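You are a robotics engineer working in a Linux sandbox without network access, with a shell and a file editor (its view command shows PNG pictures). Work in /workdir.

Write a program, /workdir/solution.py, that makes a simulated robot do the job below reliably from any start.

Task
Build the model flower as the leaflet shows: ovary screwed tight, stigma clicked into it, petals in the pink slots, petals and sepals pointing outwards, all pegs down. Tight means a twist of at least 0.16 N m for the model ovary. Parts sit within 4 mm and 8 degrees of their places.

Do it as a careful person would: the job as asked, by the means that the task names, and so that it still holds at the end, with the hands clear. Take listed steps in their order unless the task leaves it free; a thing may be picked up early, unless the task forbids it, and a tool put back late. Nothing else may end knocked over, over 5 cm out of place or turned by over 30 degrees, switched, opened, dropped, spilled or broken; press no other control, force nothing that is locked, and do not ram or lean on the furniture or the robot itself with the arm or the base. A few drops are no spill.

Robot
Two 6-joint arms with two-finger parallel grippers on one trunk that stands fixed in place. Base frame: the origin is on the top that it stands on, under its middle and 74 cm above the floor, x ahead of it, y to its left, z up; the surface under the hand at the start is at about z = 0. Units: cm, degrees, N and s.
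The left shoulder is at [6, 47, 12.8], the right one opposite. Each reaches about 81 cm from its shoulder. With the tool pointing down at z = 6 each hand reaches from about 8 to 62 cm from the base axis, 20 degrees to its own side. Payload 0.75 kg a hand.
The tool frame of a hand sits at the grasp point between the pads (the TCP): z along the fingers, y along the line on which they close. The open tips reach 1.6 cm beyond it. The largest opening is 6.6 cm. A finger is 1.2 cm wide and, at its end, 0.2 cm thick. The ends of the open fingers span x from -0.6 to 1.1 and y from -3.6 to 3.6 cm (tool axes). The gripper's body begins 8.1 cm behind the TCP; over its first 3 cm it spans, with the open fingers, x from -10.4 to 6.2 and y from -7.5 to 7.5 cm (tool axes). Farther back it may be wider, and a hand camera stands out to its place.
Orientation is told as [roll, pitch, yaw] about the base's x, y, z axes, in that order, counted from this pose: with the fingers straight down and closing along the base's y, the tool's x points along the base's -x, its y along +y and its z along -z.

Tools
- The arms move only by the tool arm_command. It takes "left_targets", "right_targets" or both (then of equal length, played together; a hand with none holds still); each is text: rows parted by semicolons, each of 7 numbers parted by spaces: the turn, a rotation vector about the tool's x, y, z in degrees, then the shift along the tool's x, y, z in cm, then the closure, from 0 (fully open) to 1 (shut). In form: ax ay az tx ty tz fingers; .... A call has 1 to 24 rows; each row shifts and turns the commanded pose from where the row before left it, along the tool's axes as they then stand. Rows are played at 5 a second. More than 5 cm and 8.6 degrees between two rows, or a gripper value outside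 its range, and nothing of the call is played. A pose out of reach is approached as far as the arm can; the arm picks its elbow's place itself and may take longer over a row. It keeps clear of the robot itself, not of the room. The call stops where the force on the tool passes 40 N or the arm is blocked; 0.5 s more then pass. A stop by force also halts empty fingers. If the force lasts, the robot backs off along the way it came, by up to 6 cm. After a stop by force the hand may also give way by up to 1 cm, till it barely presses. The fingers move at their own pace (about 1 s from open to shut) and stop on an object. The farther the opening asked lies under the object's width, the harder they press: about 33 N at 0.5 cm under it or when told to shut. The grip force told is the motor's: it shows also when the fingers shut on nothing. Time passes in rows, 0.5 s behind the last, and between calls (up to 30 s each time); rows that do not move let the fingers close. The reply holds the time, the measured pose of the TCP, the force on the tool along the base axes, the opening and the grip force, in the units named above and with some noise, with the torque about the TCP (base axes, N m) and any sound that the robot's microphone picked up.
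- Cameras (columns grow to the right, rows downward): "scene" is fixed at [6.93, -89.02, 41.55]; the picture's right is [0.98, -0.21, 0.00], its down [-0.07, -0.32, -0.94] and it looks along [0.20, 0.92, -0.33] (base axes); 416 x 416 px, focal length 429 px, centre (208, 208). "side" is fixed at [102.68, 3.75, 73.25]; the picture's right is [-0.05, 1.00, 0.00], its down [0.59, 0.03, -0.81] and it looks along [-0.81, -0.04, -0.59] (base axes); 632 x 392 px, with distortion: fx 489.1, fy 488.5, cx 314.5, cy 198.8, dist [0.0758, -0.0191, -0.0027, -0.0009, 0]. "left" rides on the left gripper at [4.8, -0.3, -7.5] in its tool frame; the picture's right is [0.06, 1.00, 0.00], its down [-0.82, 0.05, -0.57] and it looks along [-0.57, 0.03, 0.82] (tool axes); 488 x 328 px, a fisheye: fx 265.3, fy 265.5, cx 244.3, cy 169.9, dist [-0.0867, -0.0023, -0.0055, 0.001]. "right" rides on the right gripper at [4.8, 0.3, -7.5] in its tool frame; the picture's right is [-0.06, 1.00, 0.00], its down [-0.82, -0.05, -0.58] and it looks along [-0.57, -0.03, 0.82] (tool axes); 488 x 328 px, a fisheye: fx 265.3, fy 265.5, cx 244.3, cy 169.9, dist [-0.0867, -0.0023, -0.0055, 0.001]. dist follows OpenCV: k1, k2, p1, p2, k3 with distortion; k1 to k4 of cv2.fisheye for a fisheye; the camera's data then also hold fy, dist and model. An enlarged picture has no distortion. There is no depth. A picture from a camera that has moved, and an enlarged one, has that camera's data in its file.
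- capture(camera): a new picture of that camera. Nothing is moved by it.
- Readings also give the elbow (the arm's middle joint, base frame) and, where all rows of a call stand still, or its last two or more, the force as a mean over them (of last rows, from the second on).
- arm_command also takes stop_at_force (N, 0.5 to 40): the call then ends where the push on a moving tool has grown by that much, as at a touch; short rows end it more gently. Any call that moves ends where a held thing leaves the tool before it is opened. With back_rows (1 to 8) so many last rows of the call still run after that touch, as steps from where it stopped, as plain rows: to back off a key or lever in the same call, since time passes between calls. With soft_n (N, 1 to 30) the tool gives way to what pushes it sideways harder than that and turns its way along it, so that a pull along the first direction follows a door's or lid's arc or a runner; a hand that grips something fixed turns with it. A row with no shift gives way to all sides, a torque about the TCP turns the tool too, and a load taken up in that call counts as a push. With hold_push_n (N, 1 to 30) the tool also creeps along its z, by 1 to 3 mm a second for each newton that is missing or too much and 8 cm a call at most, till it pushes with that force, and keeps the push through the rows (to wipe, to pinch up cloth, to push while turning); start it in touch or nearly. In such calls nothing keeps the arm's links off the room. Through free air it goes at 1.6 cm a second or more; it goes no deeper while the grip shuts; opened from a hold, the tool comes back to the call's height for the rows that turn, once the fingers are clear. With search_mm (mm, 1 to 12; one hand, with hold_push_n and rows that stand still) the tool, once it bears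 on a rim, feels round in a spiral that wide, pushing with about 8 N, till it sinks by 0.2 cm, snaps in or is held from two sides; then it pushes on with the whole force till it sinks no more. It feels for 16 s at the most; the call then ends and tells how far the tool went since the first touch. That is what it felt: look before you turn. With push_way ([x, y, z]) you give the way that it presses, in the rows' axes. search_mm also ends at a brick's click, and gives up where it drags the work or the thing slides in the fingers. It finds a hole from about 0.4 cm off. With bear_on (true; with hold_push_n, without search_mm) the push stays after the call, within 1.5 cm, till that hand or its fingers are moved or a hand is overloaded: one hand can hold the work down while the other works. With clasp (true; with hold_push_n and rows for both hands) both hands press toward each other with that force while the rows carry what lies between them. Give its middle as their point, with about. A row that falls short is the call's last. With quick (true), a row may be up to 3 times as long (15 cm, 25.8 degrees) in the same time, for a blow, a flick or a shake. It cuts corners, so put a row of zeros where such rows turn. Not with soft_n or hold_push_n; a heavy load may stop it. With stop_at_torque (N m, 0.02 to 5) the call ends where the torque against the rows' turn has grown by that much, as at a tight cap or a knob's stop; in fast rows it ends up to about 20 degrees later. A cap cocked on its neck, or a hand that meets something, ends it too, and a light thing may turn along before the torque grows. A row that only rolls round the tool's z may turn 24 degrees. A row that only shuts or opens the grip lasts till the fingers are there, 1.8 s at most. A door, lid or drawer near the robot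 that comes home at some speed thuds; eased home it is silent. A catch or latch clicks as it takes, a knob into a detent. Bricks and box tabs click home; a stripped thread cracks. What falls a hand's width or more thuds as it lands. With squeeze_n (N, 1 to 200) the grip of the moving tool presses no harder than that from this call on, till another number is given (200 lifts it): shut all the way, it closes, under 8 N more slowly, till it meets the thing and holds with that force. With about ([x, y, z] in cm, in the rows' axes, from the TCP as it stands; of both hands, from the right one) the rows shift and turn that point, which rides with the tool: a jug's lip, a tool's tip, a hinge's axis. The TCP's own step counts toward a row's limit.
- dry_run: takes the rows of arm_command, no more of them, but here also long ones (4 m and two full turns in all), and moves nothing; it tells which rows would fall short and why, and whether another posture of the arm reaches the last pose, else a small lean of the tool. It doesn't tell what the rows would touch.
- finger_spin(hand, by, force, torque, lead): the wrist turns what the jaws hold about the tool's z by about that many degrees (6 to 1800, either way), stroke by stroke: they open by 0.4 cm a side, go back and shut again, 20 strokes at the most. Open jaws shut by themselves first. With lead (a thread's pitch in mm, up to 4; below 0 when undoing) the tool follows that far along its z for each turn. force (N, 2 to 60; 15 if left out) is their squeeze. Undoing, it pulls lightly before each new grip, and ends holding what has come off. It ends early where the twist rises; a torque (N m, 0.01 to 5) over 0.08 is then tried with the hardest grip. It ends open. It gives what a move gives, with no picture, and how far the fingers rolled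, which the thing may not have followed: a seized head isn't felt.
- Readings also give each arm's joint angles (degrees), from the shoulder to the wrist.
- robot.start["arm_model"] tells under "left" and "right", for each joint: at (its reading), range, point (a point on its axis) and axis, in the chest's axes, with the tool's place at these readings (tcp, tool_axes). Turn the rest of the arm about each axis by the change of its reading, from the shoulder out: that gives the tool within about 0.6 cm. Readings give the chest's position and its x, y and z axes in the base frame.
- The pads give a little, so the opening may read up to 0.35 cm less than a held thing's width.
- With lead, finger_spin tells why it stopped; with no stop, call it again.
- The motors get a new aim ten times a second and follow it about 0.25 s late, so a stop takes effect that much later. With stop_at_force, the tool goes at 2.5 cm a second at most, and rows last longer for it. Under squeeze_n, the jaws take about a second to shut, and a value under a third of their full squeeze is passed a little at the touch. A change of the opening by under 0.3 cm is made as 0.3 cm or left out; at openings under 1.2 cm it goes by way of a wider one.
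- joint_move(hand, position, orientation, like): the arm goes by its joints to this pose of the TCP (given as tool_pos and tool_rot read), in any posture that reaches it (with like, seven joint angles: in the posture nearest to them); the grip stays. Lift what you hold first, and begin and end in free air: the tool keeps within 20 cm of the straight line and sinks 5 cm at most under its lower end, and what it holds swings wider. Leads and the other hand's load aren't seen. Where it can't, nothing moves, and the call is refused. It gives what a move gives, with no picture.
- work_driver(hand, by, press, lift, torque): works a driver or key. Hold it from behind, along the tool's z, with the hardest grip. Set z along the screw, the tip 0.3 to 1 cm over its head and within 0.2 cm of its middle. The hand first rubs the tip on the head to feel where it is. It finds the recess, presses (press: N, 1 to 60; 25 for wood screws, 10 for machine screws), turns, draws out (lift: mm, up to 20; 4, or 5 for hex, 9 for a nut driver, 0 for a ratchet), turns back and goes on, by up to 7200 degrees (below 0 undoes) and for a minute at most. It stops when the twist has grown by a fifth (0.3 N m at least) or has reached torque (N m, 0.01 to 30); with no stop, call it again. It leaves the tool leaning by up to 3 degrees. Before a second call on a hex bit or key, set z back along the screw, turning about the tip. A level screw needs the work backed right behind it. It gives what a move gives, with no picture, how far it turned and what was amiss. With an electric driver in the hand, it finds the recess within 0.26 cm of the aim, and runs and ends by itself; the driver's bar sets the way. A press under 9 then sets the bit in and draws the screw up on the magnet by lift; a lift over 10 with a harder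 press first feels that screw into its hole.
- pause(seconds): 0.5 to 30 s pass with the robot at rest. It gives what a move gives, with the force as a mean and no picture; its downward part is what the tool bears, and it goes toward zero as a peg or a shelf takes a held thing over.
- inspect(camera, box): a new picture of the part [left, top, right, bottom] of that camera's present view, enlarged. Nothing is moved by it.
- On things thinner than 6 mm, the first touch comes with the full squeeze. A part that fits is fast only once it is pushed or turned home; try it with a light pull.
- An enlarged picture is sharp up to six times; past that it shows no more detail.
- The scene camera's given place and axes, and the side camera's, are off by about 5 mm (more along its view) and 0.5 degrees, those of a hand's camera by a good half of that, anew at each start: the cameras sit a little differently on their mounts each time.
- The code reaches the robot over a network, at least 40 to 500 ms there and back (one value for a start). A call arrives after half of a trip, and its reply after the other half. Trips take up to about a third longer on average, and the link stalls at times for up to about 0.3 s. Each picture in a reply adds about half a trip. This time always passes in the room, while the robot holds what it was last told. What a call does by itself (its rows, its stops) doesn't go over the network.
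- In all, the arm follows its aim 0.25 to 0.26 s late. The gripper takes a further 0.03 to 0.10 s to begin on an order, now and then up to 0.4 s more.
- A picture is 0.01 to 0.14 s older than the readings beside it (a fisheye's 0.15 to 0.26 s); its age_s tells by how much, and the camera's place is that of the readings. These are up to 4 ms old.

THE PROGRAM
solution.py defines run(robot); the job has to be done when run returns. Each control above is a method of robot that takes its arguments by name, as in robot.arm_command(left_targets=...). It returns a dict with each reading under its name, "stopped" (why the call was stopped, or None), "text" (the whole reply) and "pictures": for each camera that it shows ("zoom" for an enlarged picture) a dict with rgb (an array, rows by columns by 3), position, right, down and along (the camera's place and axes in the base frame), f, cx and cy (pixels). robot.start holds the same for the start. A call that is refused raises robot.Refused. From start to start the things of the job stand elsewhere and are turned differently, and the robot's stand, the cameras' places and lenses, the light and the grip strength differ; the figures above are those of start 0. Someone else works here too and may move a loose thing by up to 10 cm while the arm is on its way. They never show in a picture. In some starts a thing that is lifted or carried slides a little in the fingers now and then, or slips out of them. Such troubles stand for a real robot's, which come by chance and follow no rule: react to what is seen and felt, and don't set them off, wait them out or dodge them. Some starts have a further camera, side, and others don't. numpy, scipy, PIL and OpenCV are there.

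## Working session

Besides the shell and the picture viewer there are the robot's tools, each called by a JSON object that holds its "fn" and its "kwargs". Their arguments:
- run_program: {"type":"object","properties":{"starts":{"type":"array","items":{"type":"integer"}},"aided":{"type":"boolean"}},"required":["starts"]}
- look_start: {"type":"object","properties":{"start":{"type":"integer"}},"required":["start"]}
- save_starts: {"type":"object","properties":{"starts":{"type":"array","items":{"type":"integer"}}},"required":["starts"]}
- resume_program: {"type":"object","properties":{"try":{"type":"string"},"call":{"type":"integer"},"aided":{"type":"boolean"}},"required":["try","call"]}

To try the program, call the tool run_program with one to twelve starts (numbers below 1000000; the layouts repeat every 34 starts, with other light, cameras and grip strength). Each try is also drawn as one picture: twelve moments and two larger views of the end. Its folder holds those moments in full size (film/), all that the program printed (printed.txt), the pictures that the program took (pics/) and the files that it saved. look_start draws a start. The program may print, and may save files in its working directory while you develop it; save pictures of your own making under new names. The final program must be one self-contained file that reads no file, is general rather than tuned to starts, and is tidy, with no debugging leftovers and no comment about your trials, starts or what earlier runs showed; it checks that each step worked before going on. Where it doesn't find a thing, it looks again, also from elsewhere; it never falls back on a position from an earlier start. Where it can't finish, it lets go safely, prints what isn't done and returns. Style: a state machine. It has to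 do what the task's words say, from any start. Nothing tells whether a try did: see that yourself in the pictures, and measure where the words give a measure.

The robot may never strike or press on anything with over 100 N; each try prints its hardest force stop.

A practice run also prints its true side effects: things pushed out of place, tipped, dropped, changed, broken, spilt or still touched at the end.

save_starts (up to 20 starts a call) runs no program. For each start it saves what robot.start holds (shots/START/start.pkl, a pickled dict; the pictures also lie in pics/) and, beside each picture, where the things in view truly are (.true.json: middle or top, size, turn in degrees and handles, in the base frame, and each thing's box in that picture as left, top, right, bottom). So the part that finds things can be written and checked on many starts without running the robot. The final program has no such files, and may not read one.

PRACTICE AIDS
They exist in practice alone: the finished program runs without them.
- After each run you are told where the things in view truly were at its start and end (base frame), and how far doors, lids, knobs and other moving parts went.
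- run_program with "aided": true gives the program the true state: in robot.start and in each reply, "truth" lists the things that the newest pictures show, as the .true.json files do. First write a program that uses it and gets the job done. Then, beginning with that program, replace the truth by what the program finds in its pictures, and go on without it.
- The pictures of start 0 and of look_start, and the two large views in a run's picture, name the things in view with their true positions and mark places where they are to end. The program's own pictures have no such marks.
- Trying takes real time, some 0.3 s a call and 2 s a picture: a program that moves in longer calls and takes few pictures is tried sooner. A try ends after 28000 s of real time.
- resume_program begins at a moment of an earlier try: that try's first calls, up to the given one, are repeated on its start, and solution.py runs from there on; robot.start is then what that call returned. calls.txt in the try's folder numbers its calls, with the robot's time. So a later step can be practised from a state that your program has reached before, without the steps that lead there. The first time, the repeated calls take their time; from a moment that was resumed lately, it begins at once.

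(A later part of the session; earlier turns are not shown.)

```bash
cd /workdir; sed -n 1,330p src/h_job.py
```

```text
# ---------------------------------------------------------------- the job

# Views of the flower: how far the hand leans out, swings aside and is spun.
DISC_VIEWS = [(0, 0, 0), (10, 22, -70), (35, -10, -135), (20, -22, -30), (5, -20, 70), (30, 20, 135)]
# Views of one side of the table: the tool's x, y and z, and its heading.
TABLE_VIEWS = [(14, 22, 26, 0), (14, 22, 26, 40), (34, 40, 26, 80), (29, 46, 22, 120), (39, 10, 26, 180)]
# Where a foot is aimed after it has missed its seat so many times, along the hand's x and y.
NUDGES = [(0, 0), (0.1, 0), (-0.12, 0), (0, 0.12), (0, -0.12), (0.22, 0)]
HOVER = 0.6  # how high a foot hangs over its seat while it is aimed
TIGHT = 0.16  # N m


def viewpoint(arm, target, lean, swing, spin, distance=25):
    """Joint angles from which the hand's camera looks at a point, or None."""
    sight = apply(arm.mount, distance * unit([0, -0.3, 1]))
    for more in range(0, 40, 8):
        R = (rot_z(azimuth(target - arm.chain.shoulder)) @ rot([swing * arm.side, 0, 0]) @ rot_y(-lean - more)
             @ rot_z(spin * arm.side) @ FINGERS_DOWN)
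        q = arm.solve(pose(R, target - R @ sight))
        if q is not None:
            return q
    return None


class Job:
    """A state machine: each state is a method that returns the next one, or None at the end."""

    def __init__(self, robot):
        self.robot = robot
        self.arms = [Arm(robot, hand) for hand in HANDS]
        self.scene = Scene(self.arms)
        self.arm, self.parked = self.arms[1], set()
        self.plan = self.held = None
        self.calibrated = self.tight = self.clicked = self.inspected = False
        self.drags = [0.09]
        self.visits, self.abandoned = collections.Counter(), set()

    def run(self):
        state = self.calibrate
        while state is not None:
            state = self.step(state)

    def step(self, state):
        """Runs one state. A stopped move, a refused call or any other fault leads to recovery."""
        self.visits[state.__name__] += 1
        try:
            return state()
        except Exception as trouble:
            print("interrupted:", repr(trouble))
            print("" if isinstance(trouble, Stopped) else "FAULT " + _tb.format_exc())  # DEV
            return self.recover if self.visits["recover"] < 30 else self.finish

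    # Getting about

    def travel(self, goal, arm=None):
        arm = arm or self.arm
        if goal is None:
            raise Stopped("out of reach")
        if not arm.sure:
            arm.regain_aim()
        load = apply(self.held, self.plan.part.kind.coarse) if self.is_loaded(arm) else np.zeros((0, 3))
        self.parked.discard(arm)
        arm.follow(Room(self.scene).route(arm, goal, load), 7.0 if self.is_loaded(arm) else 9.0)

    def park(self, arm):
        if arm not in self.parked:
            self.travel(arm.chain.inverse(pose(FINGERS_DOWN, [24, arm.side * 44, 27])), arm)
            self.parked.add(arm)

    def arms_in_turn(self):
        return sorted(self.arms, key=lambda arm: arm is not self.arm)

    def use(self, arm):
        """Makes this the working arm; the other one gets out of its way."""
        self.park(self.arms[1 - self.arms.index(arm)])
        self.arm = arm

    def is_loaded(self, arm):
        return self.held is not None and arm is self.plan.pick.arm

    def holding(self):
        width = self.plan.pick.grasp.width
        return max(0.15, width - 0.6) < self.arm.opening < width + 0.35

    def let_go(self, width, back=5.0):
        """Opens the fingers round something of this width and draws the hand back."""
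        arm = self.arm
        arm.grip(max(arm.opening, width) + 2 * RELEASE)
        self.held = None
        away = within_reach(arm, arm.tool @ shift(-back * EZ))
        arm.follow([arm.backed(1.5), arm.backed(back) if away is None else away], 3.0)

    # Looking

    def held_shape(self):
        """The held part's shape; a soft part is as much thinner as the fingers' opening tells."""
        shape, share = self.plan.part.kind.shape, (self.arm.opening + 0.08) / self.plan.pick.grasp.width
        return shape.squashed(self.held[1, :3], share) if 0.5 < share < 0.93 else shape

    def with_load(self, view):
        view.blockers = fingers_at(self.arm.tool, self.arm.opening)
        if self.is_loaded(self.arm):
            view.blockers.append((self.held_shape(), self.arm.tool @ self.held))
        return view

    def search_stand(self, view, least=0.6):
        """Fit of the disc wherever a view shows it, or None if that fit deserves less than the least trust."""
        scene = self.scene
        yaws = range(0, 72, 6) if scene.stand is None else azimuth(scene.stand[:3, 0]) + np.arange(-36, 36, 6)
        looks = Looks([MARKS, DISC], ["green", "yellow", "pink"], [EZ], yaws, 0.5, True, scene.flower())
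        places = grid(np.arange(10, 54, 1.0), np.arange(-22, 23, 1.0), [DISC_LEVEL]).reshape(-1, 3)
        fit = Search(looks, [view], []).sweep(places, looks.usual)
        return fit if fit.trust(*MARKS.tints) >= least else None

    def find_stand(self):
        """Looks for the stand from several places above the table, with an empty hand."""
        self.use(next(arm for arm in self.arms_in_turn() if not self.is_loaded(arm)))
        for x, y, spin in ((30, 0, 0), (30, -10, 60), (30, 10, -60), (38, 0, -120), (22, 0, 0)):
            q = viewpoint(self.arm, np.array([x, y, self.scene.top()]), 5, 0, spin, 28)
            if q is not None:
                self.travel(q)
                guess = self.search_stand(self.arm.look(), 0)
                fit = self.search_stand(self.arm.zoom(apply(guess.pose, DISC.vertices), 4))
                if fit:
                    self.scene.stand = fit.pose
                    return True
        return False

    def sight_stand(self, view, reach):
        """Corrects the stand's pose by a view; tells whether that shows it."""
        scene = self.scene
        doubt = reach, reach, 0.2, 0.5, 0.5, 3 * reach
        fit = Fit([MARKS, DISC], scene.stand, [view], reach, doubt, riders=scene.flower())
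        if fit.trust(*MARKS.tints) < 0.45:
            fit = self.search_stand(view)
        if fit:
            scene.stand = fit.pose
        return fit is not None

    def view_flower(self, pad=2.5):
        points = apply(self.scene.stand, DISC.vertices)
        if self.is_loaded(self.arm):
            points = np.vstack([points, apply(self.arm.tool @ self.held, self.plan.part.kind.coarse)])
        return self.with_load(self.arm.zoom(points, pad))

    def watch_flower(self):
        """A view of the flower: from here, or else from where the stand is found."""
        for _ in range(3):
            view = self.view_flower()
            if self.sight_stand(view, 0.7):
                return view
            self.find_stand()
        raise Stopped("the stand is not to be seen")

    def sight_part(self, part):
        """The pose of a loose part from a close view, or None if it is not about where it was."""
        kind, others = part.kind, self.scene.things(part)
        view = self.arm.zoom(apply(part.pose, kind.coarse), 1.5)
        fit = Fit([kind.shape], part.pose, [view], 0.7, (0.4, 0.4, 0.4, 6, 6, 6), others)
        if fit.quality < 0.8:
            other = self.scene.search(kind, [view], part).fit_at(apply(part.pose, kind.looks.anchor), kind.looks.usual)
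            other = Fit([kind.shape], other.pose, [view], 0.7, others=others)
            fit = other if other.merit > fit.merit + 0.1 else fit
        return fit.pose if fit.quality > 0.65 else None

    def sight_held(self, view, reach):
        """Corrects the pose of the held part, which may have slid; tells whether the view shows it down to its foot."""
        tool, shape, held = self.arm.tool, self.held_shape(), self.held
        flower = [(fitted, self.scene.stand @ T) for fitted, T in self.scene.flower()]
        view.blockers = fingers_at(tool, self.arm.opening)

        def fit_from(guess, reach):
            fit = Fit([shape], tool @ guess, [view], reach, np.array([0.5, 0.15, 0.5, 3, 10, 3]) * reach, flower,
                      pivot=inv(guess) @ shift(PAD), lenience=0.25)
            return fit, fit.trust(shape.tints[0])

        best, trust = fit_from(held, reach)
        for x, z, angle in itertools.product((0, 0.6, -0.6), (0, 0.6), (0, 14, -14, 32, -32)):
            if trust > 0.75 or best.quality > 0.9:
                break
            fit, other = fit_from(shift(PAD) @ twist([x, 0, z, 0, angle, 0]) @ shift(-PAD) @ held, 0.5)
            if other > max(trust, 0.6) + 0.12 and view.cover(shape, fit.pose) > 0.75 * view.cover(shape, best.pose):
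                best, trust = fit, other
        if trust > 0.6:
            self.held = inv(tool) @ best.pose
        self.with_load(view)
        return trust > 0.6

    def sight_fitted(self, part, views):
        """Whether the views show a fitted part in its seat; None if they hardly show that place."""
        place = self.scene.stand @ part.pose
        fit = Fit([part.kind.shape], place, views, 0.5, (0.3, 0.3, 0.5, 6, 6, 6), self.scene.things(part), play=0.03)
        return None if fit.seen < 0.15 else bool(fit.quality > 0.55 and part.kind.sits(fit.pose, place))

    def take_stock(self, views, side):
        """Brings the scene up to date with the views of one side of the table."""
        scene = self.scene
        if scene.leaflet is None:
            scene.leaflet = find_leaflet(views)
        space = grid(np.arange(10, 52, 1.0), side * np.arange(12, 52, 1.0), [BOARD_LEVEL])
        others = [(shape, T) for shape, T in scene.things() if shape is not BOARD]
        for fit in itertools.islice(Search(BOARD_LOOKS, views, others).finds(space, BOARD_LOOKS.usual), 1):
            scene.boards = [board for board in scene.boards if side * board[1, 3] < 0]
            scene.boards.append(pose(rot_z(azimuth(fit.pose[:3, 0])), [*fit.pose[:2, 3], BOARD_LEVEL]))
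        for part in [part for part in scene.loose if side * part.centre[1] > 0]:
            fit = Fit([part.kind.shape], part.pose, views, 0.5, others=scene.things(part), play=0.25)
            if fit.seen > 0.25 and fit.quality < 0.45:
                scene.loose.remove(part)
        for kind in KINDS.values():
            levels = [0.8, 1.8, 2.8, 3.8] + ([kind.looks.anchor[2] + BOARD_LEVEL] if kind.is_round else [])
            self.search_for(kind, views, grid(np.arange(-8, 56, 0.6), side * np.arange(-9, 64, 0.6), levels))

    def search_for(self, kind, views, space):
        scene = self.scene
        if scene.missing(kind):
            finds = scene.search(kind, views).finds(space, kind.looks.usual)
            for fit in itertools.islice(finds, scene.missing(kind)):
                scene.adopt(kind, fit.pose)

    # States: getting to know the scene

    def calibrate(self):
        """Finds the stand and learns from views of it where the hands and their cameras truly are."""
        scene, sightings, misfit = self.scene, [], 0
        scene.stand = None
        for arm in self.arms:
            arm.offsets, arm.mount = np.zeros(6), MOUNTS[arm.hand]
        for arm in self.arms[::-1]:
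            self.use(arm)
            if scene.stand is None and not self.find_stand():
                break
            for way in DISC_VIEWS:
                q = viewpoint(arm, scene.stand[:3, 3], *way)
                if q is not None:
                    self.travel(q)
                    view = self.view_flower()
                    fit = self.search_stand(view)
                    if fit:
                        fit = Fit([MARKS, DISC], fit.pose, [view], 0.1, (3, 3, 3, 30, 30, 30))
                        sightings.append((arm, arm.read, inv(view.place) @ fit.pose))
                        scene.stand, misfit = calibrate(self.arms, sightings)
            if sum(sighting[0] is arm for sighting in sightings) < 4 or misfit > 2.5:
                break
        else:
            self.calibrated = True
            return self.survey
        return self.calibrate if self.visits["calibrate"] < 5 else self.finish

    def survey(self):
        """Looks over the table for the boards, the leaflet and the parts whose places aren't known."""
        scene, rounds = self.scene, self.visits["survey"] - 1
        wanted = [kind for kind in KINDS.values() if kind not in self.abandoned]
        for arm in self.arms_in_turn():
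            if any(scene.missing(kind) for kind in wanted):
                self.use(arm)
                views = []
                for x, y, z, yaw in TABLE_VIEWS:
                    yaw += (0, 25, -20, 45, 12, -35)[rounds % 6]
                    q = within_reach(arm, pose(rot_z(-arm.side * yaw) @ rot_y(15) @ FINGERS_DOWN, [x, arm.side * y, z]))
                    if q is not None:
                        self.travel(q)
                        if arm.opening < 6:
                            arm.grip(6.6)
                        views.append(arm.look())
                self.take_stock(views, arm.side)
        return self.inspect if rounds and any(scene.missing(kind) for kind in wanted) else self.choose

    def inspect(self):
        """Looks at the flower from several sides. Parts that don't sit right count as loose again."""
        scene, views = self.scene, []
        self.use(min(self.arms, key=lambda arm: np.linalg.norm(scene.stand[:3, 3] - arm.chain.shoulder)))
        for way in DISC_VIEWS[:3] + DISC_VIEWS[4:]:
            q = viewpoint(self.arm, scene.stand[:3, 3] + 2 * EZ, *way, 28)
            if q is not None:
                self.travel(q)
                if self.arm.opening < 6:
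                    self.arm.grip(6.6)
                views.append((self.watch_flower(), scene.stand))
        for view, stand in views:
            view.place = scene.stand @ inv(stand) @ view.place
        views = [view for view, _ in views]
        scene.fitted = [part for part in scene.fitted if self.sight_fitted(part, views) is not False]
        around = np.arange(-14, 14.1, 0.6)
        for kind in KINDS.values():
            self.search_for(kind, views, scene.stand[:3, 3] + grid(around, around, np.arange(0.6, 9, 1.1)))
        self.inspected = True
        return self.choose

    def choose(self):
        """Plans the next move of the first step of the leaflet that isn't done."""
        scene = self.scene
        if self.visits["choose"] > 120:
            return self.finish
        for kind in KINDS.values():
            if kind in self.abandoned:
                continue
            if scene.free_seats(kind):
                self.plan = Planner(scene, kind).choose() if any(part.kind is kind for part in scene.loose) else None
                if self.plan is not None and self.plan.part.moves < 8:
                    return self.fetch
                self.visits[kind] += 1
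                if self.visits[kind] < 5:
                    scene.loose = [part for part in scene.loose if part.kind is not kind]
                    return self.survey
                self.abandoned |= {kind, KINDS["stigma"]} if kind.name == "ovary" else {kind}
            elif kind.name == "ovary" and not self.tight and self.visits["screw"] < 40:
                return self.screw
            elif kind.name == "stigma" and not self.clicked and self.visits["press"] < 4:
                return self.press
        return self.finish if self.inspected or self.visits["inspect"] > 12 else self.inspect

    # States: moving a part

    def fetch(self):
        """Looks at the chosen part from close by, and takes it."""
        scene, part, pick = self.scene, self.plan.part, self.plan.pick
        arm, grasp, kind = pick.arm, pick.grasp, part.kind
        part.moves += 1
        self.use(arm)
        arm.set_opening(grasp.wide)
        self.travel(arm.solve(pick.tool @ STANDOFF))
        seen = self.sight_part(part)
        if seen is None:
            scene.loose.remove(part)
            self.visits["vanished"] += 1
            return self.survey if self.visits["vanished"] < 12 else self.choose
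        part.pose = scene.settled(kind, seen)
        moves = moves_at(kind, part.pose, [Move(0, arm, grasp)], True)
```

```bash
cd /workdir; sed -n 330,650p src/h_job.py
```

```text
        moves = moves_at(kind, part.pose, [Move(0, arm, grasp)], True)
        moves = [move for move in moves if (np.array(gap(move.tool, pick.tool)) < (1.5, 14)).all()]
        move = plan_reach(Room(scene, part), sorted(moves, key=lambda move: gap(move.tool, pick.tool)[1])[:1])
        if move.cost > pick.cost + 5:
            return self.choose
        ideal = shift(seen[:3, 3] - part.pose[:3, 3]) @ move.tool
        tool = pick.tool = off_table(ideal, grasp.width + 2 * SLACK)
        arm.grip(grasp.width + 2 * SLACK)
        arm.line(tool @ shift([0, 0, -2.0]))
        arm.trim(tool @ shift([0, 0, -2.0]), PAD, (0.25, 0.5, 2.5), 2)
        arm.line(tool, 1.5)
        arm.trim(tool, PAD, (0.16, 0.16, 2.0), 3)
        error = untwist(shift(-PAD) @ inv(arm.tool) @ ideal @ shift(PAD)) * [1, 0, 1, 0, 1, 0]
        arm.grip(0, squeeze_n=kind.squeeze)
        if not self.holding():
            part.failures.append(pick)
            self.let_go(grasp.width)
            return self.choose
        self.held = shift(PAD) @ twist(error) @ shift(-PAD) @ inv(grasp.tool)
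        self.inspected = False
        scene.loose.remove(part)
        arm.line(shift(3 * EZ) @ arm.tool, 1.5)
        return self.carry

    def carry(self):
        """Makes sure of the held part and decides where it goes."""
        arm, plan, kind = self.arm, self.plan, self.plan.part.kind
        if not self.holding():
            return self.lost
        self.sight_held(arm.zoom(apply(arm.tool @ self.held, kind.coarse), 1.0), 0.5)
        return self.lay_down if plan.seat is None else self.insert

    def lost(self):
        """The part has left the hand, or hangs in it by the wrong end and is set free where it came from."""
        print("lost a", self.plan.part.kind.name)
        self.arm.grip(0)
        if self.arm.opening > 0.15:
            self.travel(within_reach(self.arm, shift(2.5 * EZ) @ self.plan.pick.tool))
            self.let_go(self.plan.pick.grasp.width)
        self.held = None
        return self.survey

    def resting_tool(self):
        """The tool's pose for laying the held part down: at the planned spot, at another, or where it came from."""
        scene, pick, part = self.scene, self.plan.pick, self.plan.part
        hold = Move(0, self.arm, Grasp(inv(self.held), pick.grasp.width))

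        def spots():
            yield self.plan.spot
            planner = Planner(scene, part.kind)
            yield planner.relay(part, [hold], planner.prospects()).spot
            yield pick.tool @ inv(pick.grasp.tool)

        self.plan.approaches += 1
        for spot in spots() if self.plan.approaches < 3 else []:
            move = Move() if spot is None else plan_reach(Room(scene), moves_at(part.kind, spot, [hold]))
            if move.cost < NEVER:
                return move.tool
        return shift(0.8 * EZ) @ pick.tool

    def lay_down(self):
        """Lays the held part on the table."""
        scene, arm, part = self.scene, self.arm, self.plan.part
        kind, tool = part.kind, self.resting_tool()
        self.travel(within_reach(arm, shift(3 * EZ) @ tool))
        if not self.holding():
            return self.lost
        arm.line(shift(0.3 * EZ) @ tool, 1.5)
        arm.trim(shift(-0.1 * EZ) @ tool, apply(self.held, kind.shape.centre), (0.6, 0.15, 3.0), 2)
        part.pose = scene.settled(kind, arm.tool @ self.held)
        self.let_go(self.plan.pick.grasp.width)
        scene.loose.append(part)
        return self.choose

    def seat_move(self):
        """The move that fits the held part: into the planned seat if that is about as good as any, else the best."""
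        room, kind = Room(self.scene), self.plan.part.kind
        grasp = Grasp(inv(self.held), self.plan.pick.grasp.width)
        options = [(plan_seat(room, kind, seat, self.arm, grasp, 0.1), seat) for seat in self.scene.free_seats(kind)]
        move, self.plan.seat = min(options, key=lambda option: option[0].cost - 8 * (option[1] is self.plan.seat))
        return move

    def above(self, q):
        """Joint angles that lift the held part from where it is at q to above the flower."""
        lowest = apply(self.arm.chain.forward(q) @ self.held, self.plan.part.kind.coarse)[:, 2].min()
        return self.arm.lifted(q, self.scene.top() + 1.8 - lowest)

    def has_shifted(self, stand, held):
        """Whether the stand or the held part is too far from this pose for the planned move."""
        return ((np.array(gap(stand, self.scene.stand)) > (1.2, 8)).any()
                or (self.plan.part.kind.apart(held, self.held) > (0.6, 7)).any())

    def insert(self):
        """Takes the held part over the flower, and checks where that stands and how the part is held."""
        scene, plan, arm = self.scene, self.plan, self.plan.pick.arm
        self.use(arm)
        move, stand, held = self.seat_move(), scene.stand, self.held
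        plan.approaches += 1
        if move.cost >= NEVER or plan.misses >= len(NUDGES) or plan.approaches > 12:
            return self.give_back
        hover, held_seen, stand_seen = self.above(arm.solve(move.tool)), False, False
        for swing in (0, 7, -7):
            self.travel(hover + swing * WAIST)
            if not self.holding():
                return self.lost
            view = self.view_flower()
            held_seen |= self.sight_held(view, 0.25)
            stand_seen |= self.sight_stand(view, 0.7)
            if held_seen and stand_seen:
                break
        if not (held_seen and (stand_seen or self.find_stand())):
            return self.give_back
        if self.has_shifted(stand, held):
            return self.insert
        if not stand_seen:
            self.use(arm)
            self.travel(hover)
        plan.place = scene.stand @ inv(stand) @ move.tool @ held
        return self.align

    def give_back(self):
        """The part can't be fitted as it is held, so it is laid down to be taken anew."""
        self.use(self.plan.pick.arm)
        self.plan.part.failures.append(self.plan.pick)
        self.plan.seat, self.plan.spot, self.plan.approaches = None, None, 0
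        return self.lay_down

    def entry(self):
        """Joint angles with the held part's foot just above its seat.

        From there the shoulder alone takes the part straight down, without jerks from other joints.
        Near full stretch the part leans a little within the play of its seat, so that the elbow stays bent.
        """
        arm, kind = self.arm, self.plan.part.kind
        place = self.scene.stand @ self.plan.seat
        if kind.is_round:
            place = frame(place[:3, 2], self.plan.place[:3, 0], place[:3, 3])
        tool, (ahead, aside) = place @ inv(self.held), NUDGES[self.plan.misses]
        nudge = ahead * np.cross(EZ, tool[:3, 1]) + aside * tool[:3, 1]
        foot = apply(place, kind.foot)
        axis = np.cross(unit((foot - arm.chain.shoulder) * [1, 1, 0]), EZ)
        target = foot + nudge + 0.7 * kind.depth * EZ
        for lean in np.arange(0, 3.1, 0.25):
            middle = arm.chain.inverse(pose(rot(lean * axis), target) @ shift(-foot) @ tool)
            if arm.bend(middle) > 35:
                break
        if arm.bend(middle) < 22:
            raise Stopped("out of reach")
        return arm.lifted(middle, 0.3 * kind.depth + HOVER)

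    def align(self):
        """Brings the part's foot right over its seat by what the hand's camera sees."""
        scene, arm, kind = self.scene, self.arm, self.plan.part.kind
        stand, held, entry = scene.stand, self.held, self.entry()
        arm.regain_aim()
        arm.follow([self.above(entry), arm.lifted(entry, 0.4)], 3.0)
        for _ in range(4):
            if not self.holding():
                return self.lost
            points = np.vstack([apply(scene.stand, MARKS.vertices), apply(arm.tool @ self.held, kind.coarse)])
            view = arm.zoom(points, 1.2)
            self.sight_held(view, 0.25)
            self.sight_stand(view, 0.3)
            if self.has_shifted(stand, held):
                return self.withdraw
            goal, foot = arm.chain.forward(self.entry()), apply(self.held, kind.foot)
            away = np.linalg.norm(arm.miss(arm.joints, goal, foot)[:2])
            if arm.trim(goal, foot, (0.08, 0.3, 1.8)) and away < 0.5:
                break
        return self.seat

    def withdraw(self):
        """Lifts the held part clear of the flower, for a new approach."""
        self.arm.follow([self.above(self.arm.joints)], 2.0, False)
        return self.insert

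    def seat(self):
        """Lowers the part and bears on it lightly. It is in its seat if it stops at the seat's depth."""
        scene, arm, part, kind = self.scene, self.arm, self.plan.part, self.plan.part.kind

        def height():
            return apply(inv(scene.stand) @ arm.tool @ self.held, kind.foot)[2] - apply(self.plan.seat, kind.foot)[2]

        arm.heard = ""
        arm.lower(height() + 0.45)
        if height() < kind.depth - 0.3:
            arm.push(3)
            arm.relax()
        print(kind.name, "seated", round(height(), 2))  # DEV
        if not -0.45 < height() < 0.7:
            self.plan.misses += 1
            return self.withdraw
        part.pose = self.plan.seat
        scene.fitted.append(part)
        self.tight &= kind.name != "ovary"
        self.clicked &= kind.name != "stigma"
        self.let_go(self.plan.pick.grasp.width)
        return self.verify

    def verify(self):
        """Looks whether the part that was just let go sits right; in doubt, the whole flower is looked over."""
        return self.choose if self.sight_fitted(self.plan.part, [self.watch_flower()]) else self.inspect

    # States: making the ovary and the stigma fast

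    def regrip(self, part, height, opening, squeeze, share=0.0):
        """Takes a new grip, from above, on a part in the middle of the flower.

        The grip is taken at a share of the way round the part. Gives the rest of that way, or None without a grip;
        it runs a little lower, so that the hand follows a thread and doesn't lift the stand.
        """
        self.arm.grip(max(opening, self.arm.opening))
        view = self.watch_flower()
        if not self.inspected and self.sight_fitted(part, [view]) is False:
            return None
        self.inspected = False
        arm, path = plan_stroke(self.arms_in_turn(), self.scene.stand[:3, 3] + height * EZ)
        path = path[int(share * len(path)):]
        tool = arm.chain.forward(path[0])
        self.use(arm)
        arm.set_opening(opening)
        if gap(arm.tool, tool)[0] > 1.5:
            self.travel(within_reach(arm, shift(5 * EZ) @ tool))
            arm.line(tool, 2.0)
        else:
            self.travel(path[0])
        arm.trim(tool, PAD[2] * EZ, (0.1, 0.25, 1.5), 4)
        arm.grip(0, squeeze_n=squeeze)
        return [arm.lifted(q, -0.35) for q in path[1:]] if arm.opening > 0.5 else None

    def screw(self):
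        """Turns the ovary by one stroke, in a grip so light that it slips before the stand would turn."""
        path = self.regrip(self.scene.fitted_one("ovary"), 1.55, 5.8, 12)
        if path is None or self.visits["screw"] >= 40:
            self.let_go(3.6)
            return self.inspect
        try:
            self.arm.follow(path, 9.0 if len(path) > 100 else 5.0, False, 0, stop_at_torque=0.1)
        except Stopped:
            return self.tighten
        if self.arm.torque > np.median(self.drags) + 0.12:
            return self.tighten
        self.drags.append(self.arm.torque)
        return self.screw

    def tighten(self):
        """Turns the ovary in small steps and a firm grip until the twist, friction aside, is well over TIGHT."""
        twists = []
        for q in (self.regrip(self.scene.fitted_one("ovary"), 1.55, 5.8, 22) or [])[:12]:
            self.arm.follow([q], 3.0, False, 0)
            twists.append(self.arm.torque - np.median(self.drags))
            print("twist", round(twists[-1], 2), np.round(self.drags, 2))  # DEV
            if twists[-1] > 2 * TIGHT or sum(twist > 1.25 * TIGHT for twist in twists) == 4:
                self.tight = True
                self.let_go(3.6)
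                return self.choose
        return self.screw

    def press(self):
        """Pushes the stigma down, with the fingertips over its collar, until it clicks or bears a light pull."""
        stigma = self.scene.fitted_one("stigma")
        self.clicked = "snap" in self.arm.heard or "click" in self.arm.heard
        if self.clicked:
            return self.choose
        if self.regrip(stigma, 6.2, 3.2, 200, 0.5) is None:
            self.let_go(1.8)
            return self.inspect
        arm = self.arm
        for _ in range(16):
            arm.push(2)
            self.clicked = "snap" in arm.heard or "click" in arm.heard
            print("push", arm.bearing, (arm.tool[:3, 3] - self.scene.stand[:3, 3]).round(2), arm.opening)  # DEV
            if self.clicked or arm.bearing > 36:
                break
        arm.relax()
        if not self.clicked:
            level = arm.tool[2, 3]
            arm.lower(-0.7)
            self.clicked = arm.tool[2, 3] < level + 0.3
            arm.lower(0.7)
        self.let_go(2.0, 6.5)
        return self.choose

    # States: trouble and the end

    def recover(self):
        """Gets the hand free after an interrupted move, which may also have shifted the flower."""
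        arm = min(self.arms_in_turn(), key=lambda arm: arm.sure)
        arm.get_free(self.is_loaded(arm))
        if not self.calibrated:
            return self.calibrate
        if self.plan is not None:
            self.plan.part.failures.append(self.plan.pick)
            self.plan.misses += 1
        if self.held is None:
            return self.inspect
        self.use(self.plan.pick.arm)
        return self.carry

    def finish(self):
        """Lets go of whatever is still held, moves the hands clear and tells what isn't done."""
        chores = [self.lay_down] if self.held is not None else []
        for chore in chores + [lambda arm=arm: self.park(arm) for arm in self.arms_in_turn()]:
            try:
                chore()
            except Exception as trouble:
                print("interrupted:", repr(trouble))
        undone = [f"{len(self.scene.free_seats(kind))} {kind.name} not fitted"
                  for kind in KINDS.values() if self.scene.free_seats(kind)]
        undone += ["ovary not tight"] * (not self.tight) + ["stigma not clicked in"] * (not self.clicked)
        print("not done: " + ", ".join(undone) if undone else "the flower is built")
        return None


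def run(robot):
    Job(robot).run()
```

```bash
cd /workdir; cat src/e_arm.py; cat dev/t98.py dev/t99.py dev/off.py dev/t19.py
```

```text
# ---------------------------------------------------------------- the arms

MOUNTS = {"left": twist([4.755, -0.285, -7.52, -28.08, -26.445, 83.65]),
          "right": twist([4.755, 0.285, -7.52, -26.865, -28.53, 90.22])}
WAIST, SHOULDER = np.eye(6, dtype=int)[:2]
STRAIGHT = 14  # the elbow's reading below which rows can't be relied on to bend it again
MAST_SLANT = -0.25  # how far the mast's axis goes ahead for each cm of height
TOUCH = 12  # an upward force, in N, that is more than the joints' friction


class Stopped(Exception):
    """A move ended before its last row."""


class Arm:
    """One arm, moved by its joints. Poses and angles are the true ones, as far as the calibration knows them."""

    JITTER = np.array([0.09, 0.2, 0.28, 0.13, 0.25, 0.12])  # degrees by which a joint's small move may miss
    STIFFNESS = np.array([3.3, 3.3, 3.6, 1.2, 1.2, 1.0])  # N m a degree

    def __init__(self, robot, hand):
        self.robot, self.hand = robot, hand
        self.side = 1 if hand == "left" else -1
        self.chain = Chain(hand, robot.start)
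        self.lens, self.mount, self.gains = robot.start["pictures"][hand], MOUNTS[hand], np.ones(3)
        self.offsets = np.zeros(6)
        self.lags = {way: np.zeros(6) for way in (-1, 0, 1)}
        self.closure, self.sure, self.heard = 0.0, False, ""
        self.note(robot.start)
        self.aim = self.read
        self.gains = self.view(straightened(self.lens)).gains()

    # What the arm reads

    def note(self, reply):
        turned = Rotation.from_euler("xyz", reply[self.hand + "_tool_rot"], degrees=True).as_matrix()
        self.read = self.chain.inverse(pose(turned @ FINGERS_DOWN, reply[self.hand + "_tool_pos"]))
        angles = np.delete(reply[self.hand + "_joint angles"], 2)
        if self.read is None or np.abs(self.read - angles).max() > 2:
            self.read = angles
        self.opening, self.reply = reply[self.hand + "_gripper_width"], reply
        self.heard += str(reply.get("heard") or "")

    @property
    def joints(self):
        return self.read + self.offsets

    @property
    def tool(self):
        return self.chain.forward(self.joints)

    @property
    def bearing(self):
        """The force with which the hand bears on what is under it."""
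        return self.reply[self.hand + "_wrist_force"][2]

    @property
    def torque(self):
        """The twist about the tool's z that the wrist puts out, its own friction included."""
        return -float(self.tool[:3, 2] @ self.reply[self.hand + "_torque"])

    def solve(self, T):
        """Joint angles for this pose of the tool, or None near a limit, a dead point or the robot's mast."""
        q = self.chain.inverse(T)
        if q is None or self.nears_mast(q) or self.nears_mast(q - self.offsets):
            return None
        easy = self.bend(q) > 26 and q[2] < 165 and abs(q[3]) < 115 and q[4] - max(0, self.offsets[4]) > 14
        return q if easy and self.leeway(q) > 3 else None

    def leeway(self, q):
        """How far these joint angles are from the nearest end of a joint's range."""
        read, (low, high) = q - self.offsets, self.chain.limits.T
        return np.minimum(read - low, high - read).min()

    def nears_mast(self, q):
        """Whether the forearm is about as near to the robot's mast as the robot lets it come."""
        if q[0] < 85:
            return False
        x, y, z = np.linspace(*self.chain.links(q)[:2], 8).T
        return np.hypot(x - MAST_SLANT * z, y).min() < 10

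    def lifted(self, q, rise):
        """Joint angles that take the hand up from q by so many cm, by turning the shoulder alone."""
        span = np.linalg.norm((self.chain.forward(q)[:3, 3] - self.chain.shoulder)[:2])
        return q - math.degrees(rise / span) * SHOULDER

    def bend(self, q):
        """The elbow's angle at these joint angles: the true one or the one that is read, whichever is less."""
        return 0 if q is None else q[2] - max(0, self.offsets[2])

    def backed(self, distance):
        """Joint angles that draw the hand back along its fingers; near a limit the shoulder lifts it instead."""
        q = self.chain.inverse(self.tool @ shift(-distance * EZ))
        return q if self.bend(q) > 24 and self.leeway(q) > 1.5 else self.lifted(self.joints, distance)

    # Pictures

    def view(self, picture):
        return View(picture, self.tool @ self.mount, self.gains, fingers_at(self.tool, self.opening))

    def look(self):
        return self.view(straightened(self.robot.capture(camera=self.hand)["pictures"][self.hand]))

    def zoom(self, points, pad=1.0):
        """An enlarged view that holds these points and a pad of some centimetres round them."""
        local = apply(inv(self.tool @ self.mount), points)
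        local[:, 2] = np.maximum(local[:, 2], 1.0)
        px = cv2.fisheye.projectPoints(local[:, None], np.zeros(3), np.zeros(3), lens_matrix(self.lens),
                                       np.array(self.lens["dist"]))[0][:, 0]
        pad = pad * self.lens["f"] / np.linalg.norm(local, axis=1).min()
        rows, columns = self.lens["rgb"].shape[:2]
        frame_low, frame_high = np.array([(columns - rows) / 2 - 20, 0]), np.array([(columns + rows) / 2 + 20, rows])
        low = np.clip(px.min(0) - pad, frame_low, frame_high - 80)
        high = np.clip(px.max(0) + pad, low + 80, frame_high)
        box = [int(v) for v in (*low, *high)]
        return self.view(self.robot.inspect(camera=self.hand, box=box)["pictures"]["zoom"])

    # Moves

    def aim_for(self, q, ways):
        """The aim at which joints that move in these ways (-1, 0, 1) come to rest at q, against weight and friction."""
        elbow, wrist, _ = self.chain.links(q)
        sag = 0.02 * sum(np.linalg.norm((p - self.chain.shoulder)[:2]) for p in (elbow, wrist))
        friction = np.array([0.28, 0.3 + 0.35 * sag, 0.45, 0.15, 0.15, 0.25])
        learnt = np.array([self.lags[way][k] for k, way in enumerate(ways)])
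        aim = q - self.offsets - np.array([0, sag, 0.5, 0, 0, 0]) + ways * friction - learnt
        return np.clip(aim, self.chain.limits[:, 0] + 1, self.chain.limits[:, 1] - 1)

    def learn(self, q, ways):
        for k, (way, miss) in enumerate(zip(ways, np.clip(self.joints - q, -0.8, 0.8))):
            if way:
                self.lags[way][k] += 0.35 * miss
                self.lags[-way][k] += 0.1 * miss
        self.lags = {way: np.clip(lag, -1.2, 1.2) for way, lag in self.lags.items()}
        self.lags[0] = (self.lags[1] + self.lags[-1]) / 2

    def play(self, aims, **options):
        """Sends joint aims as rows; an aim that is too far for one row takes several."""
        longest, fine = np.array([4.4, 7.6]) * (3 if options.get("quick") else 1), [self.aim]
        for aim in aims:
            count = int((gap(self.chain.forward(fine[-1]), self.chain.forward(aim)) / longest).max()) + 1
            fine += [*np.linspace(fine[-1], aim, count + 1)[1:]]
        for k in range(0, len(fine) - 1, 24):
            poses = [self.chain.forward(q) for q in fine[k:k + 25]]
            moves = [untwist(inv(a) @ b) for a, b in zip(poses, poses[1:])]
            rows = ";".join(" ".join(f"{v:.5f}" for v in (*move[3:], *move[:3], self.closure)) for move in moves)
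            self.note(self.robot.arm_command(**{self.hand + "_targets": rows}, **options))
            self.aim = fine[k + len(moves)]
            if self.reply["stopped"] or "out of reach" in self.reply["text"] or self.read[2] < STRAIGHT:
                self.lose_aim()
                raise Stopped(self.reply["stopped"] or "out of reach")

    def lose_aim(self):
        self.aim, self.sure = self.aim_for(self.joints, np.zeros(6, int)), False

    def regain_aim(self):
        """Sets the commanded pose anew, as stops reset it and rows let it drift, and bends a stretched elbow.

        The hand must be in free air.
        """
        self.lose_aim()
        if self.aim[2] < 22:
            self.aim = self.lifted(self.aim + (34 - self.aim[2]) * np.array([0, -0.5, 1, 0, -0.5, 0]), 4)
        T = self.chain.forward(self.aim)
        angles = Rotation.from_matrix(T[:3, :3] @ FINGERS_DOWN).as_euler("xyz", degrees=True)
        self.note(self.robot.joint_move(hand=self.hand, position=T[:3, 3].tolist(), orientation=angles.tolist(),
                                        like=np.insert(self.aim, 2, 0).tolist()))
        self.sure = True

    def get_free(self, loaded):
        """Takes the hand up into free air after a stop; an empty hand opens and draws back first.

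        Where that way is barred, the hand rises while the waist turns away from the mast.
        """
        if not loaded:
            with contextlib.suppress(Stopped):
                self.grip(self.opening + 1.2)
        start = self.joints if loaded else self.backed(1.5)
        for path in [start, self.lifted(start, 4)], [self.lifted(self.joints, 4) - 2 * WAIST]:
            with contextlib.suppress(Stopped):
                if self.read[2] > 20:
                    self.follow(path, 2.0, free=False)
                break
        self.regain_aim()

    def follow(self, path, pace=9.0, free=True, settle=2, **options):
        """Goes through these joint angles at up to pace cm a row, starting and ending gently."""
        corners = [self.joints, *path]
        fine = np.vstack([np.linspace(a, b, 12, endpoint=False) for a, b in zip(corners, corners[1:])] + [path[-1]])
        poses = [self.chain.forward(q) for q in fine]
        moves = np.array([gap(a, b) for a, b in zip(poses, poses[1:])]) / [1, 2]
        effort = np.cumsum([0, *np.maximum(moves.max(1), np.abs(np.diff(fine, axis=0)).max(1) / 2.2) / pace + 1e-6])
        for count in itertools.count(1):
            steps = np.minimum(1, np.minimum(np.arange(count) + 1, count - np.arange(count) - 0.4) / 2.2)
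            if steps.sum() >= effort[-1]:
                break
        marks = np.cumsum(steps) * effort[-1] / steps.sum()
        ways, last, aims = np.zeros(6, int), self.joints, []
        for q in np.column_stack([np.interp(marks, effort, column) for column in fine.T]):
            moved = np.abs(q - last) > 0.12
            ways, last = np.where(moved, np.sign(q - last), ways).astype(int), np.where(moved, q, last)
            aims.append(self.aim_for(q, ways))
        self.play(aims + aims[-1:] * settle, quick=pace > 3.5, **options)
        if free:
            self.learn(path[-1], ways)

    def line(self, T, pace=3.0, free=True):
        """Moves the tool straight to this pose."""
        path = [self.chain.inverse(blend(self.tool, T, t)) for t in np.linspace(0, 1, 5)[1:]]
        if any(q is None for q in path):
            raise Stopped("out of reach")
        self.follow(path, pace, free)

    def trim(self, T, point, bounds, tries=6):
        """Nudges the fewest joints until a point of the tool is where it would be at T, or the hand touches down.

        bounds holds the errors that may remain: sideways and upward in cm, and in degrees.
        """
        weights = 1 / np.repeat(bounds, (2, 1, 3))
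        for attempt in range(tries + 1):
            if self.bearing > TOUCH:
                self.relax()
                return False
            q = self.joints
            error = self.miss(q, T, point) * weights
            if max(np.linalg.norm(error[:2]), abs(error[2]), np.linalg.norm(error[3:])) < 1:
                return True
            if attempt == tries:
                return False
            J = np.column_stack([error - self.miss(q + 0.01 * e, T, point) * weights for e in np.eye(6)]) / 0.01
            options = []
            for chosen in list(itertools.product((0, 1), repeat=6))[1:]:
                A = J * chosen
                change = np.linalg.lstsq(A, error, rcond=1e-6)[0] * chosen
                options.append((((error - A @ change) ** 2).sum() + ((A * self.JITTER) ** 2).sum(), change))
            change = min(options, key=lambda option: option[0])[1]
            change *= min(1, 5 / np.abs(change).max())
            ways = np.sign(change).astype(int)
            aim = self.aim_for(q + change, ways)
            count = int(np.abs(change).max() / 2) + 1
            self.play([self.aim + (aim - self.aim) * (k + 1) / count for k in range(count)])
            self.learn(q + change, ways)

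    def lower(self, distance, pace=0.5):
        """Moves the hand down by so many cm, or up, by turning the shoulder alone."""
        aim = self.aim.copy()
        aim[1] = self.aim_for(self.lifted(self.joints, -distance), SHOULDER * (1 if distance > 0 else -1))[1]
        self.play([*np.linspace(self.aim, aim, int(abs(aim[1] - self.aim[1]) / pace) + 2)[1:], aim])

    def push(self, newtons):
        """Bears down by that much more, by shifting each joint's aim as far as the joint would give way."""
        rises = [self.chain.forward(self.joints + 0.01 * e)[2, 3] - self.tool[2, 3] for e in np.eye(6)]
        self.play([self.aim - newtons * np.array(rises) / 100 / math.radians(0.01) / self.STIFFNESS] * 2)

    def relax(self):
        """Stops bearing on whatever the hand touches."""
        self.play([*np.linspace(self.aim, self.aim_for(self.joints, np.zeros(6, int)), 4)[1:]], quick=True)

    def miss(self, q, T, point):
        here = self.chain.forward(q)
        return np.concatenate([apply(T, point) - apply(here, point), rotvec(T[:3, :3] @ here[:3, :3].T)])

    def set_opening(self, opening):
        """The fingers go to this opening with the next move."""
        self.closure = float(np.clip(1 - opening / 6.6, 0, 1))

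    def grip(self, opening, **options):
        self.set_opening(opening)
        self.play([self.aim], **options)


def calibrate(arms, sightings):
    """Sets the arms' joint offsets and camera mounts from sightings of the disc.

    A sighting holds an arm, its readings, and the disc's pose in its camera's axes.
    Gives the disc's pose and the misfit of the sightings, which is about 1 if they agree.
    """
    spreads = np.array([1.2, 0.5, 0.5, 3.5, 3.5, 3.5, 0.25, 0.25, 0.25, 0.3, 0.3, 0.3])
    arm, read, seen = sightings[0]
    first = arm.chain.forward(read + arm.offsets) @ arm.mount @ seen

    def disc(x):
        return pose(rot_z(azimuth(first[:3, 0]) + x[2]), [first[0, 3] + x[0], first[1, 3] + x[1], DISC_LEVEL])

    def residuals(x):
        errors = dict(zip(arms, x[3:].reshape(-1, 12)))
        found = [error / spreads for error in errors.values()]
        for arm, read, seen in sightings:
            T = arm.chain.forward(read + errors[arm][:6]) @ MOUNTS[arm.hand] @ twist(errors[arm][6:]) @ seen
            found.append(untwist(inv(disc(x)) @ nearest_spoke(T, disc(x))) / np.repeat((0.05, 0.2), 3))
        return np.concatenate(found)

    result = least_squares(residuals, np.zeros(3 + 12 * len(arms)))
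    for arm, error in zip(arms, result.x[3:].reshape(-1, 12)):
        arm.offsets, arm.mount = error[:6], MOUNTS[arm.hand] @ twist(error[6:])
    return disc(result.x), math.sqrt(2 * result.cost / (6 * len(sightings)))


def nearest_spoke(T, like):
    """The disc looks the same every fifth of a turn; this is the one of its poses that is nearest to another."""
    return min((T @ spoke for spoke in SPOKES), key=lambda option: gap(option, like)[1])
from off import *
run='054_start4733'
for n in (68,71,88):
    job=job_at(run,n,'choose'); sc=job.scene; part=[p for p in sc.loose if p.kind.name=='ovary'][0]; K=part.kind
    print(n,part.pose[:3,3],part.pose[:3,2],'tilt',math.degrees(math.asin(part.pose[2,2])))
    pl=Planner(sc,K); room=Room(sc,part)
    for hold in pl.holds:
        if gname(hold.grasp) not in('0/40','0/50','0/60','-180/-40','-180/-50','-180/-60') : continue
        ms=moves_at(K,part.pose,[hold],True)
        out=[]
        for m in ms[:4]:
            out.append((round(m.cost,1),round(plan_reach(room,[m]).cost,1),round(m.tool[2,2],2),round((HAND_CORNERS@m.tool[2,:3]).min()+m.tool[2,3],1), m.arm.solve(m.tool@STANDOFF) is not None))
        print('  ',hold.arm.hand,gname(hold.grasp),'seat',round(min(pl.seat_costs(hold)),1),len(ms),str(out).replace('np.float64',''))
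from off import *
R=collections.defaultdict(list)
for r in sorted(glob.glob('/workdir/runs/0[345]*')):
    r=os.path.basename(r)
    if r[:3] not in('039','040','041','042','044','053','054') or r.endswith('4733'): continue
    try: S=states(r)
    except Exception: continue
    for i,(n,d) in enumerate(S):
        if n=='lay_down' and d['plan'][5] is not None and i+3<len(S) and S[i+1][0]=='choose':
            name=d['plan'][0][0]; spot=d['plan'][5]; K=KINDS[name]
            for j in range(i+2,len(S)-1):
                if S[j][0]=='fetch' and S[j][1]['plan'][0][0]==name and K.apart(S[j][1]['plan'][0][1],spot)[0]<3:
                    P=S[j+1][1]['plan'][0][1]
                    R[name].append((*K.apart(P,spot),angle_between(P[2,:3],spot[2,:3]),math.degrees(math.asin(P[2,2])-math.asin(spot[2,2])),S[j+1][0]=='carry',S[j][1]['plan'][4] is not None)); break
for k,v in R.items():
    v=np.array(v); print(k,len(v),'median',np.median(v,0).round(1),'90%',np.percentile(np.abs(v),90,axis=0).round(1),'mean',v.mean(0)[-2:].round(2))
"""offline job: off.job(run, state-call) and views of given pictures with the arm at that reading"""
import sys; sys.path.insert(0,'/workdir/dev')
from st import *
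import st as _st
_src=open('/workdir/dev/hook.py').read(); exec(_src[_src.index('REGAIN ='):_src.index('def STOP')])
exec(_src[_src.index('EXPOSE = {}'):_src.index('class Rec')])
_cache={}
def load(run):
    if run not in _cache: _cache[run]=(states(run),*calls(run))
    return _cache[run]
def job_at(run,n,name=None):
    S,st,L=load(run); name,d=[s for s in S if s[1]['n']<=n and (name is None or s[0]==name)][-1]
    return _load(Still(st),d)
def view_at(job,run,pic):
    S,st,L=load(run); k=0; last=None
    for i,(n,kw,o) in enumerate(L):
        if n in('capture','inspect'):
            k+=1
            if k==pic:
                for a in job.arms: a.note(last)
                a=job.arms[HANDS.index(kw['camera'])]; job.arm=a; p=list(o['pictures'].values())[0]
                return a.view(p if n=='inspect' else straightened(p))
        elif isinstance(o,dict) and 'left_tool_pos' in o: last=o
def call_of(run,pic):
    S,st,L=load(run); return [i+1 for i,c in enumerate(L) if c[0] in('capture','inspect')][pic-1]
load_job=_load
class Tape:
    class Refused(Exception): pass
    def __init__(s,st,L,n): s.start=st; s.L=L; s.n=n; s.pic=sum(c[0] in('capture','inspect') for c in L[:n])
    def __getattr__(s,name):
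        def call(**kw):
            c=s.L[s.n]
            if c[0]!=name: raise EOFError
            s.n+=1; s.pic+=name in('capture','inspect'); return c[2]
        return call
def taped(run,n,name=None):
    S,st,L=load(run); name,d=[s for s in S if s[1]['n']<=n and (name is None or s[0]==name)][-1]
    j=_load(Tape(st,L,d['n']),d)
    for a in j.arms: a.reply=next(c[2] for c in L[:d['n']][::-1] if isinstance(c[2],dict) and 'left_tool_pos' in c[2] and c[0] not in('capture','inspect'))
    return j
def gname(g): return f"{azimuth(g.tool[:3,1])-90:.0f}/{-math.degrees(math.atan2(np.cross(g.tool[:3,1],EZ)@g.tool[:3,2],-g.tool[2,2])):.0f}"
from common import *
from multiprocessing import Pool
SC=pickle.load(open('dev/scenes2.pkl','rb'))
def gname(g): return f"{azimuth(g.tool[:3,1])-90:.0f}/{-math.degrees(math.atan2(np.cross(g.tool[:3,1],EZ)@g.tool[:3,2],-g.tool[2,2])):.0f}"
def make(k):
    P,L,boards,loose,st=SC[k]
    arms=[Arm(Still(st),h) for h in HANDS]; sc=Scene(arms); sc.stand,sc.leaflet,sc.boards=P,L,boards
    sc.loose=[Part(KINDS[n],sc.settled(KINDS[n],T)) for n,T in loose]; return sc
def dry(k):
    sc=make(k); t0=time.time(); out=f"{k} {[round(np.linalg.norm((sc.stand[:3,3]-a.chain.shoulder)[:2])) for a in sc.arms]}"
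    for K in KINDS.values():
        line=[]
        if only and K.name not in only:
            for p,seat in zip([p for p in sc.loose if p.kind is K],K.seats): sc.loose.remove(p); sc.fitted.append(Part(K,seat))
            continue
        for it in range(14):
            if not any(p.kind is K for p in sc.loose): break
            pl=Planner(sc,K).choose()
            if pl is None:
                line.append('NONE'+str([(p.centre.round(0),p.pose[2,:3].round(1)) for p in sc.loose if p.kind is K]).replace('array',''))
                for p,seat in zip([p for p in sc.loose if p.kind is K],sc.free_seats(K)): sc.loose.remove(p); sc.fitted.append(Part(K,seat))
                break
            if pl.cost>lim or pl.spot is not None: line.append(f"{pl.pick.arm.hand[0]}{gname(pl.pick.grasp)}:{pl.cost:.1f}{'' if pl.spot is None else 'R'}")
            if pl.spot is None: sc.loose.remove(pl.part); sc.fitted.append(Part(K,pl.seat))
            else: pl.part.pose=pl.spot
        if line: out+=' | '+K.name[:3]+' '+' '.join(line)
    return out+f' ({time.time()-t0:.0f}s)'
only=[a for a in sys.argv[1:] if a in KINDS]; lim=0 if len(only)==1 else 2.5
if __name__=='__main__':
    for o in Pool(2).imap(dry,[int(a) for a in sys.argv[1:] if a.isdigit()] or sorted(SC)): print(o,flush=True)
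```

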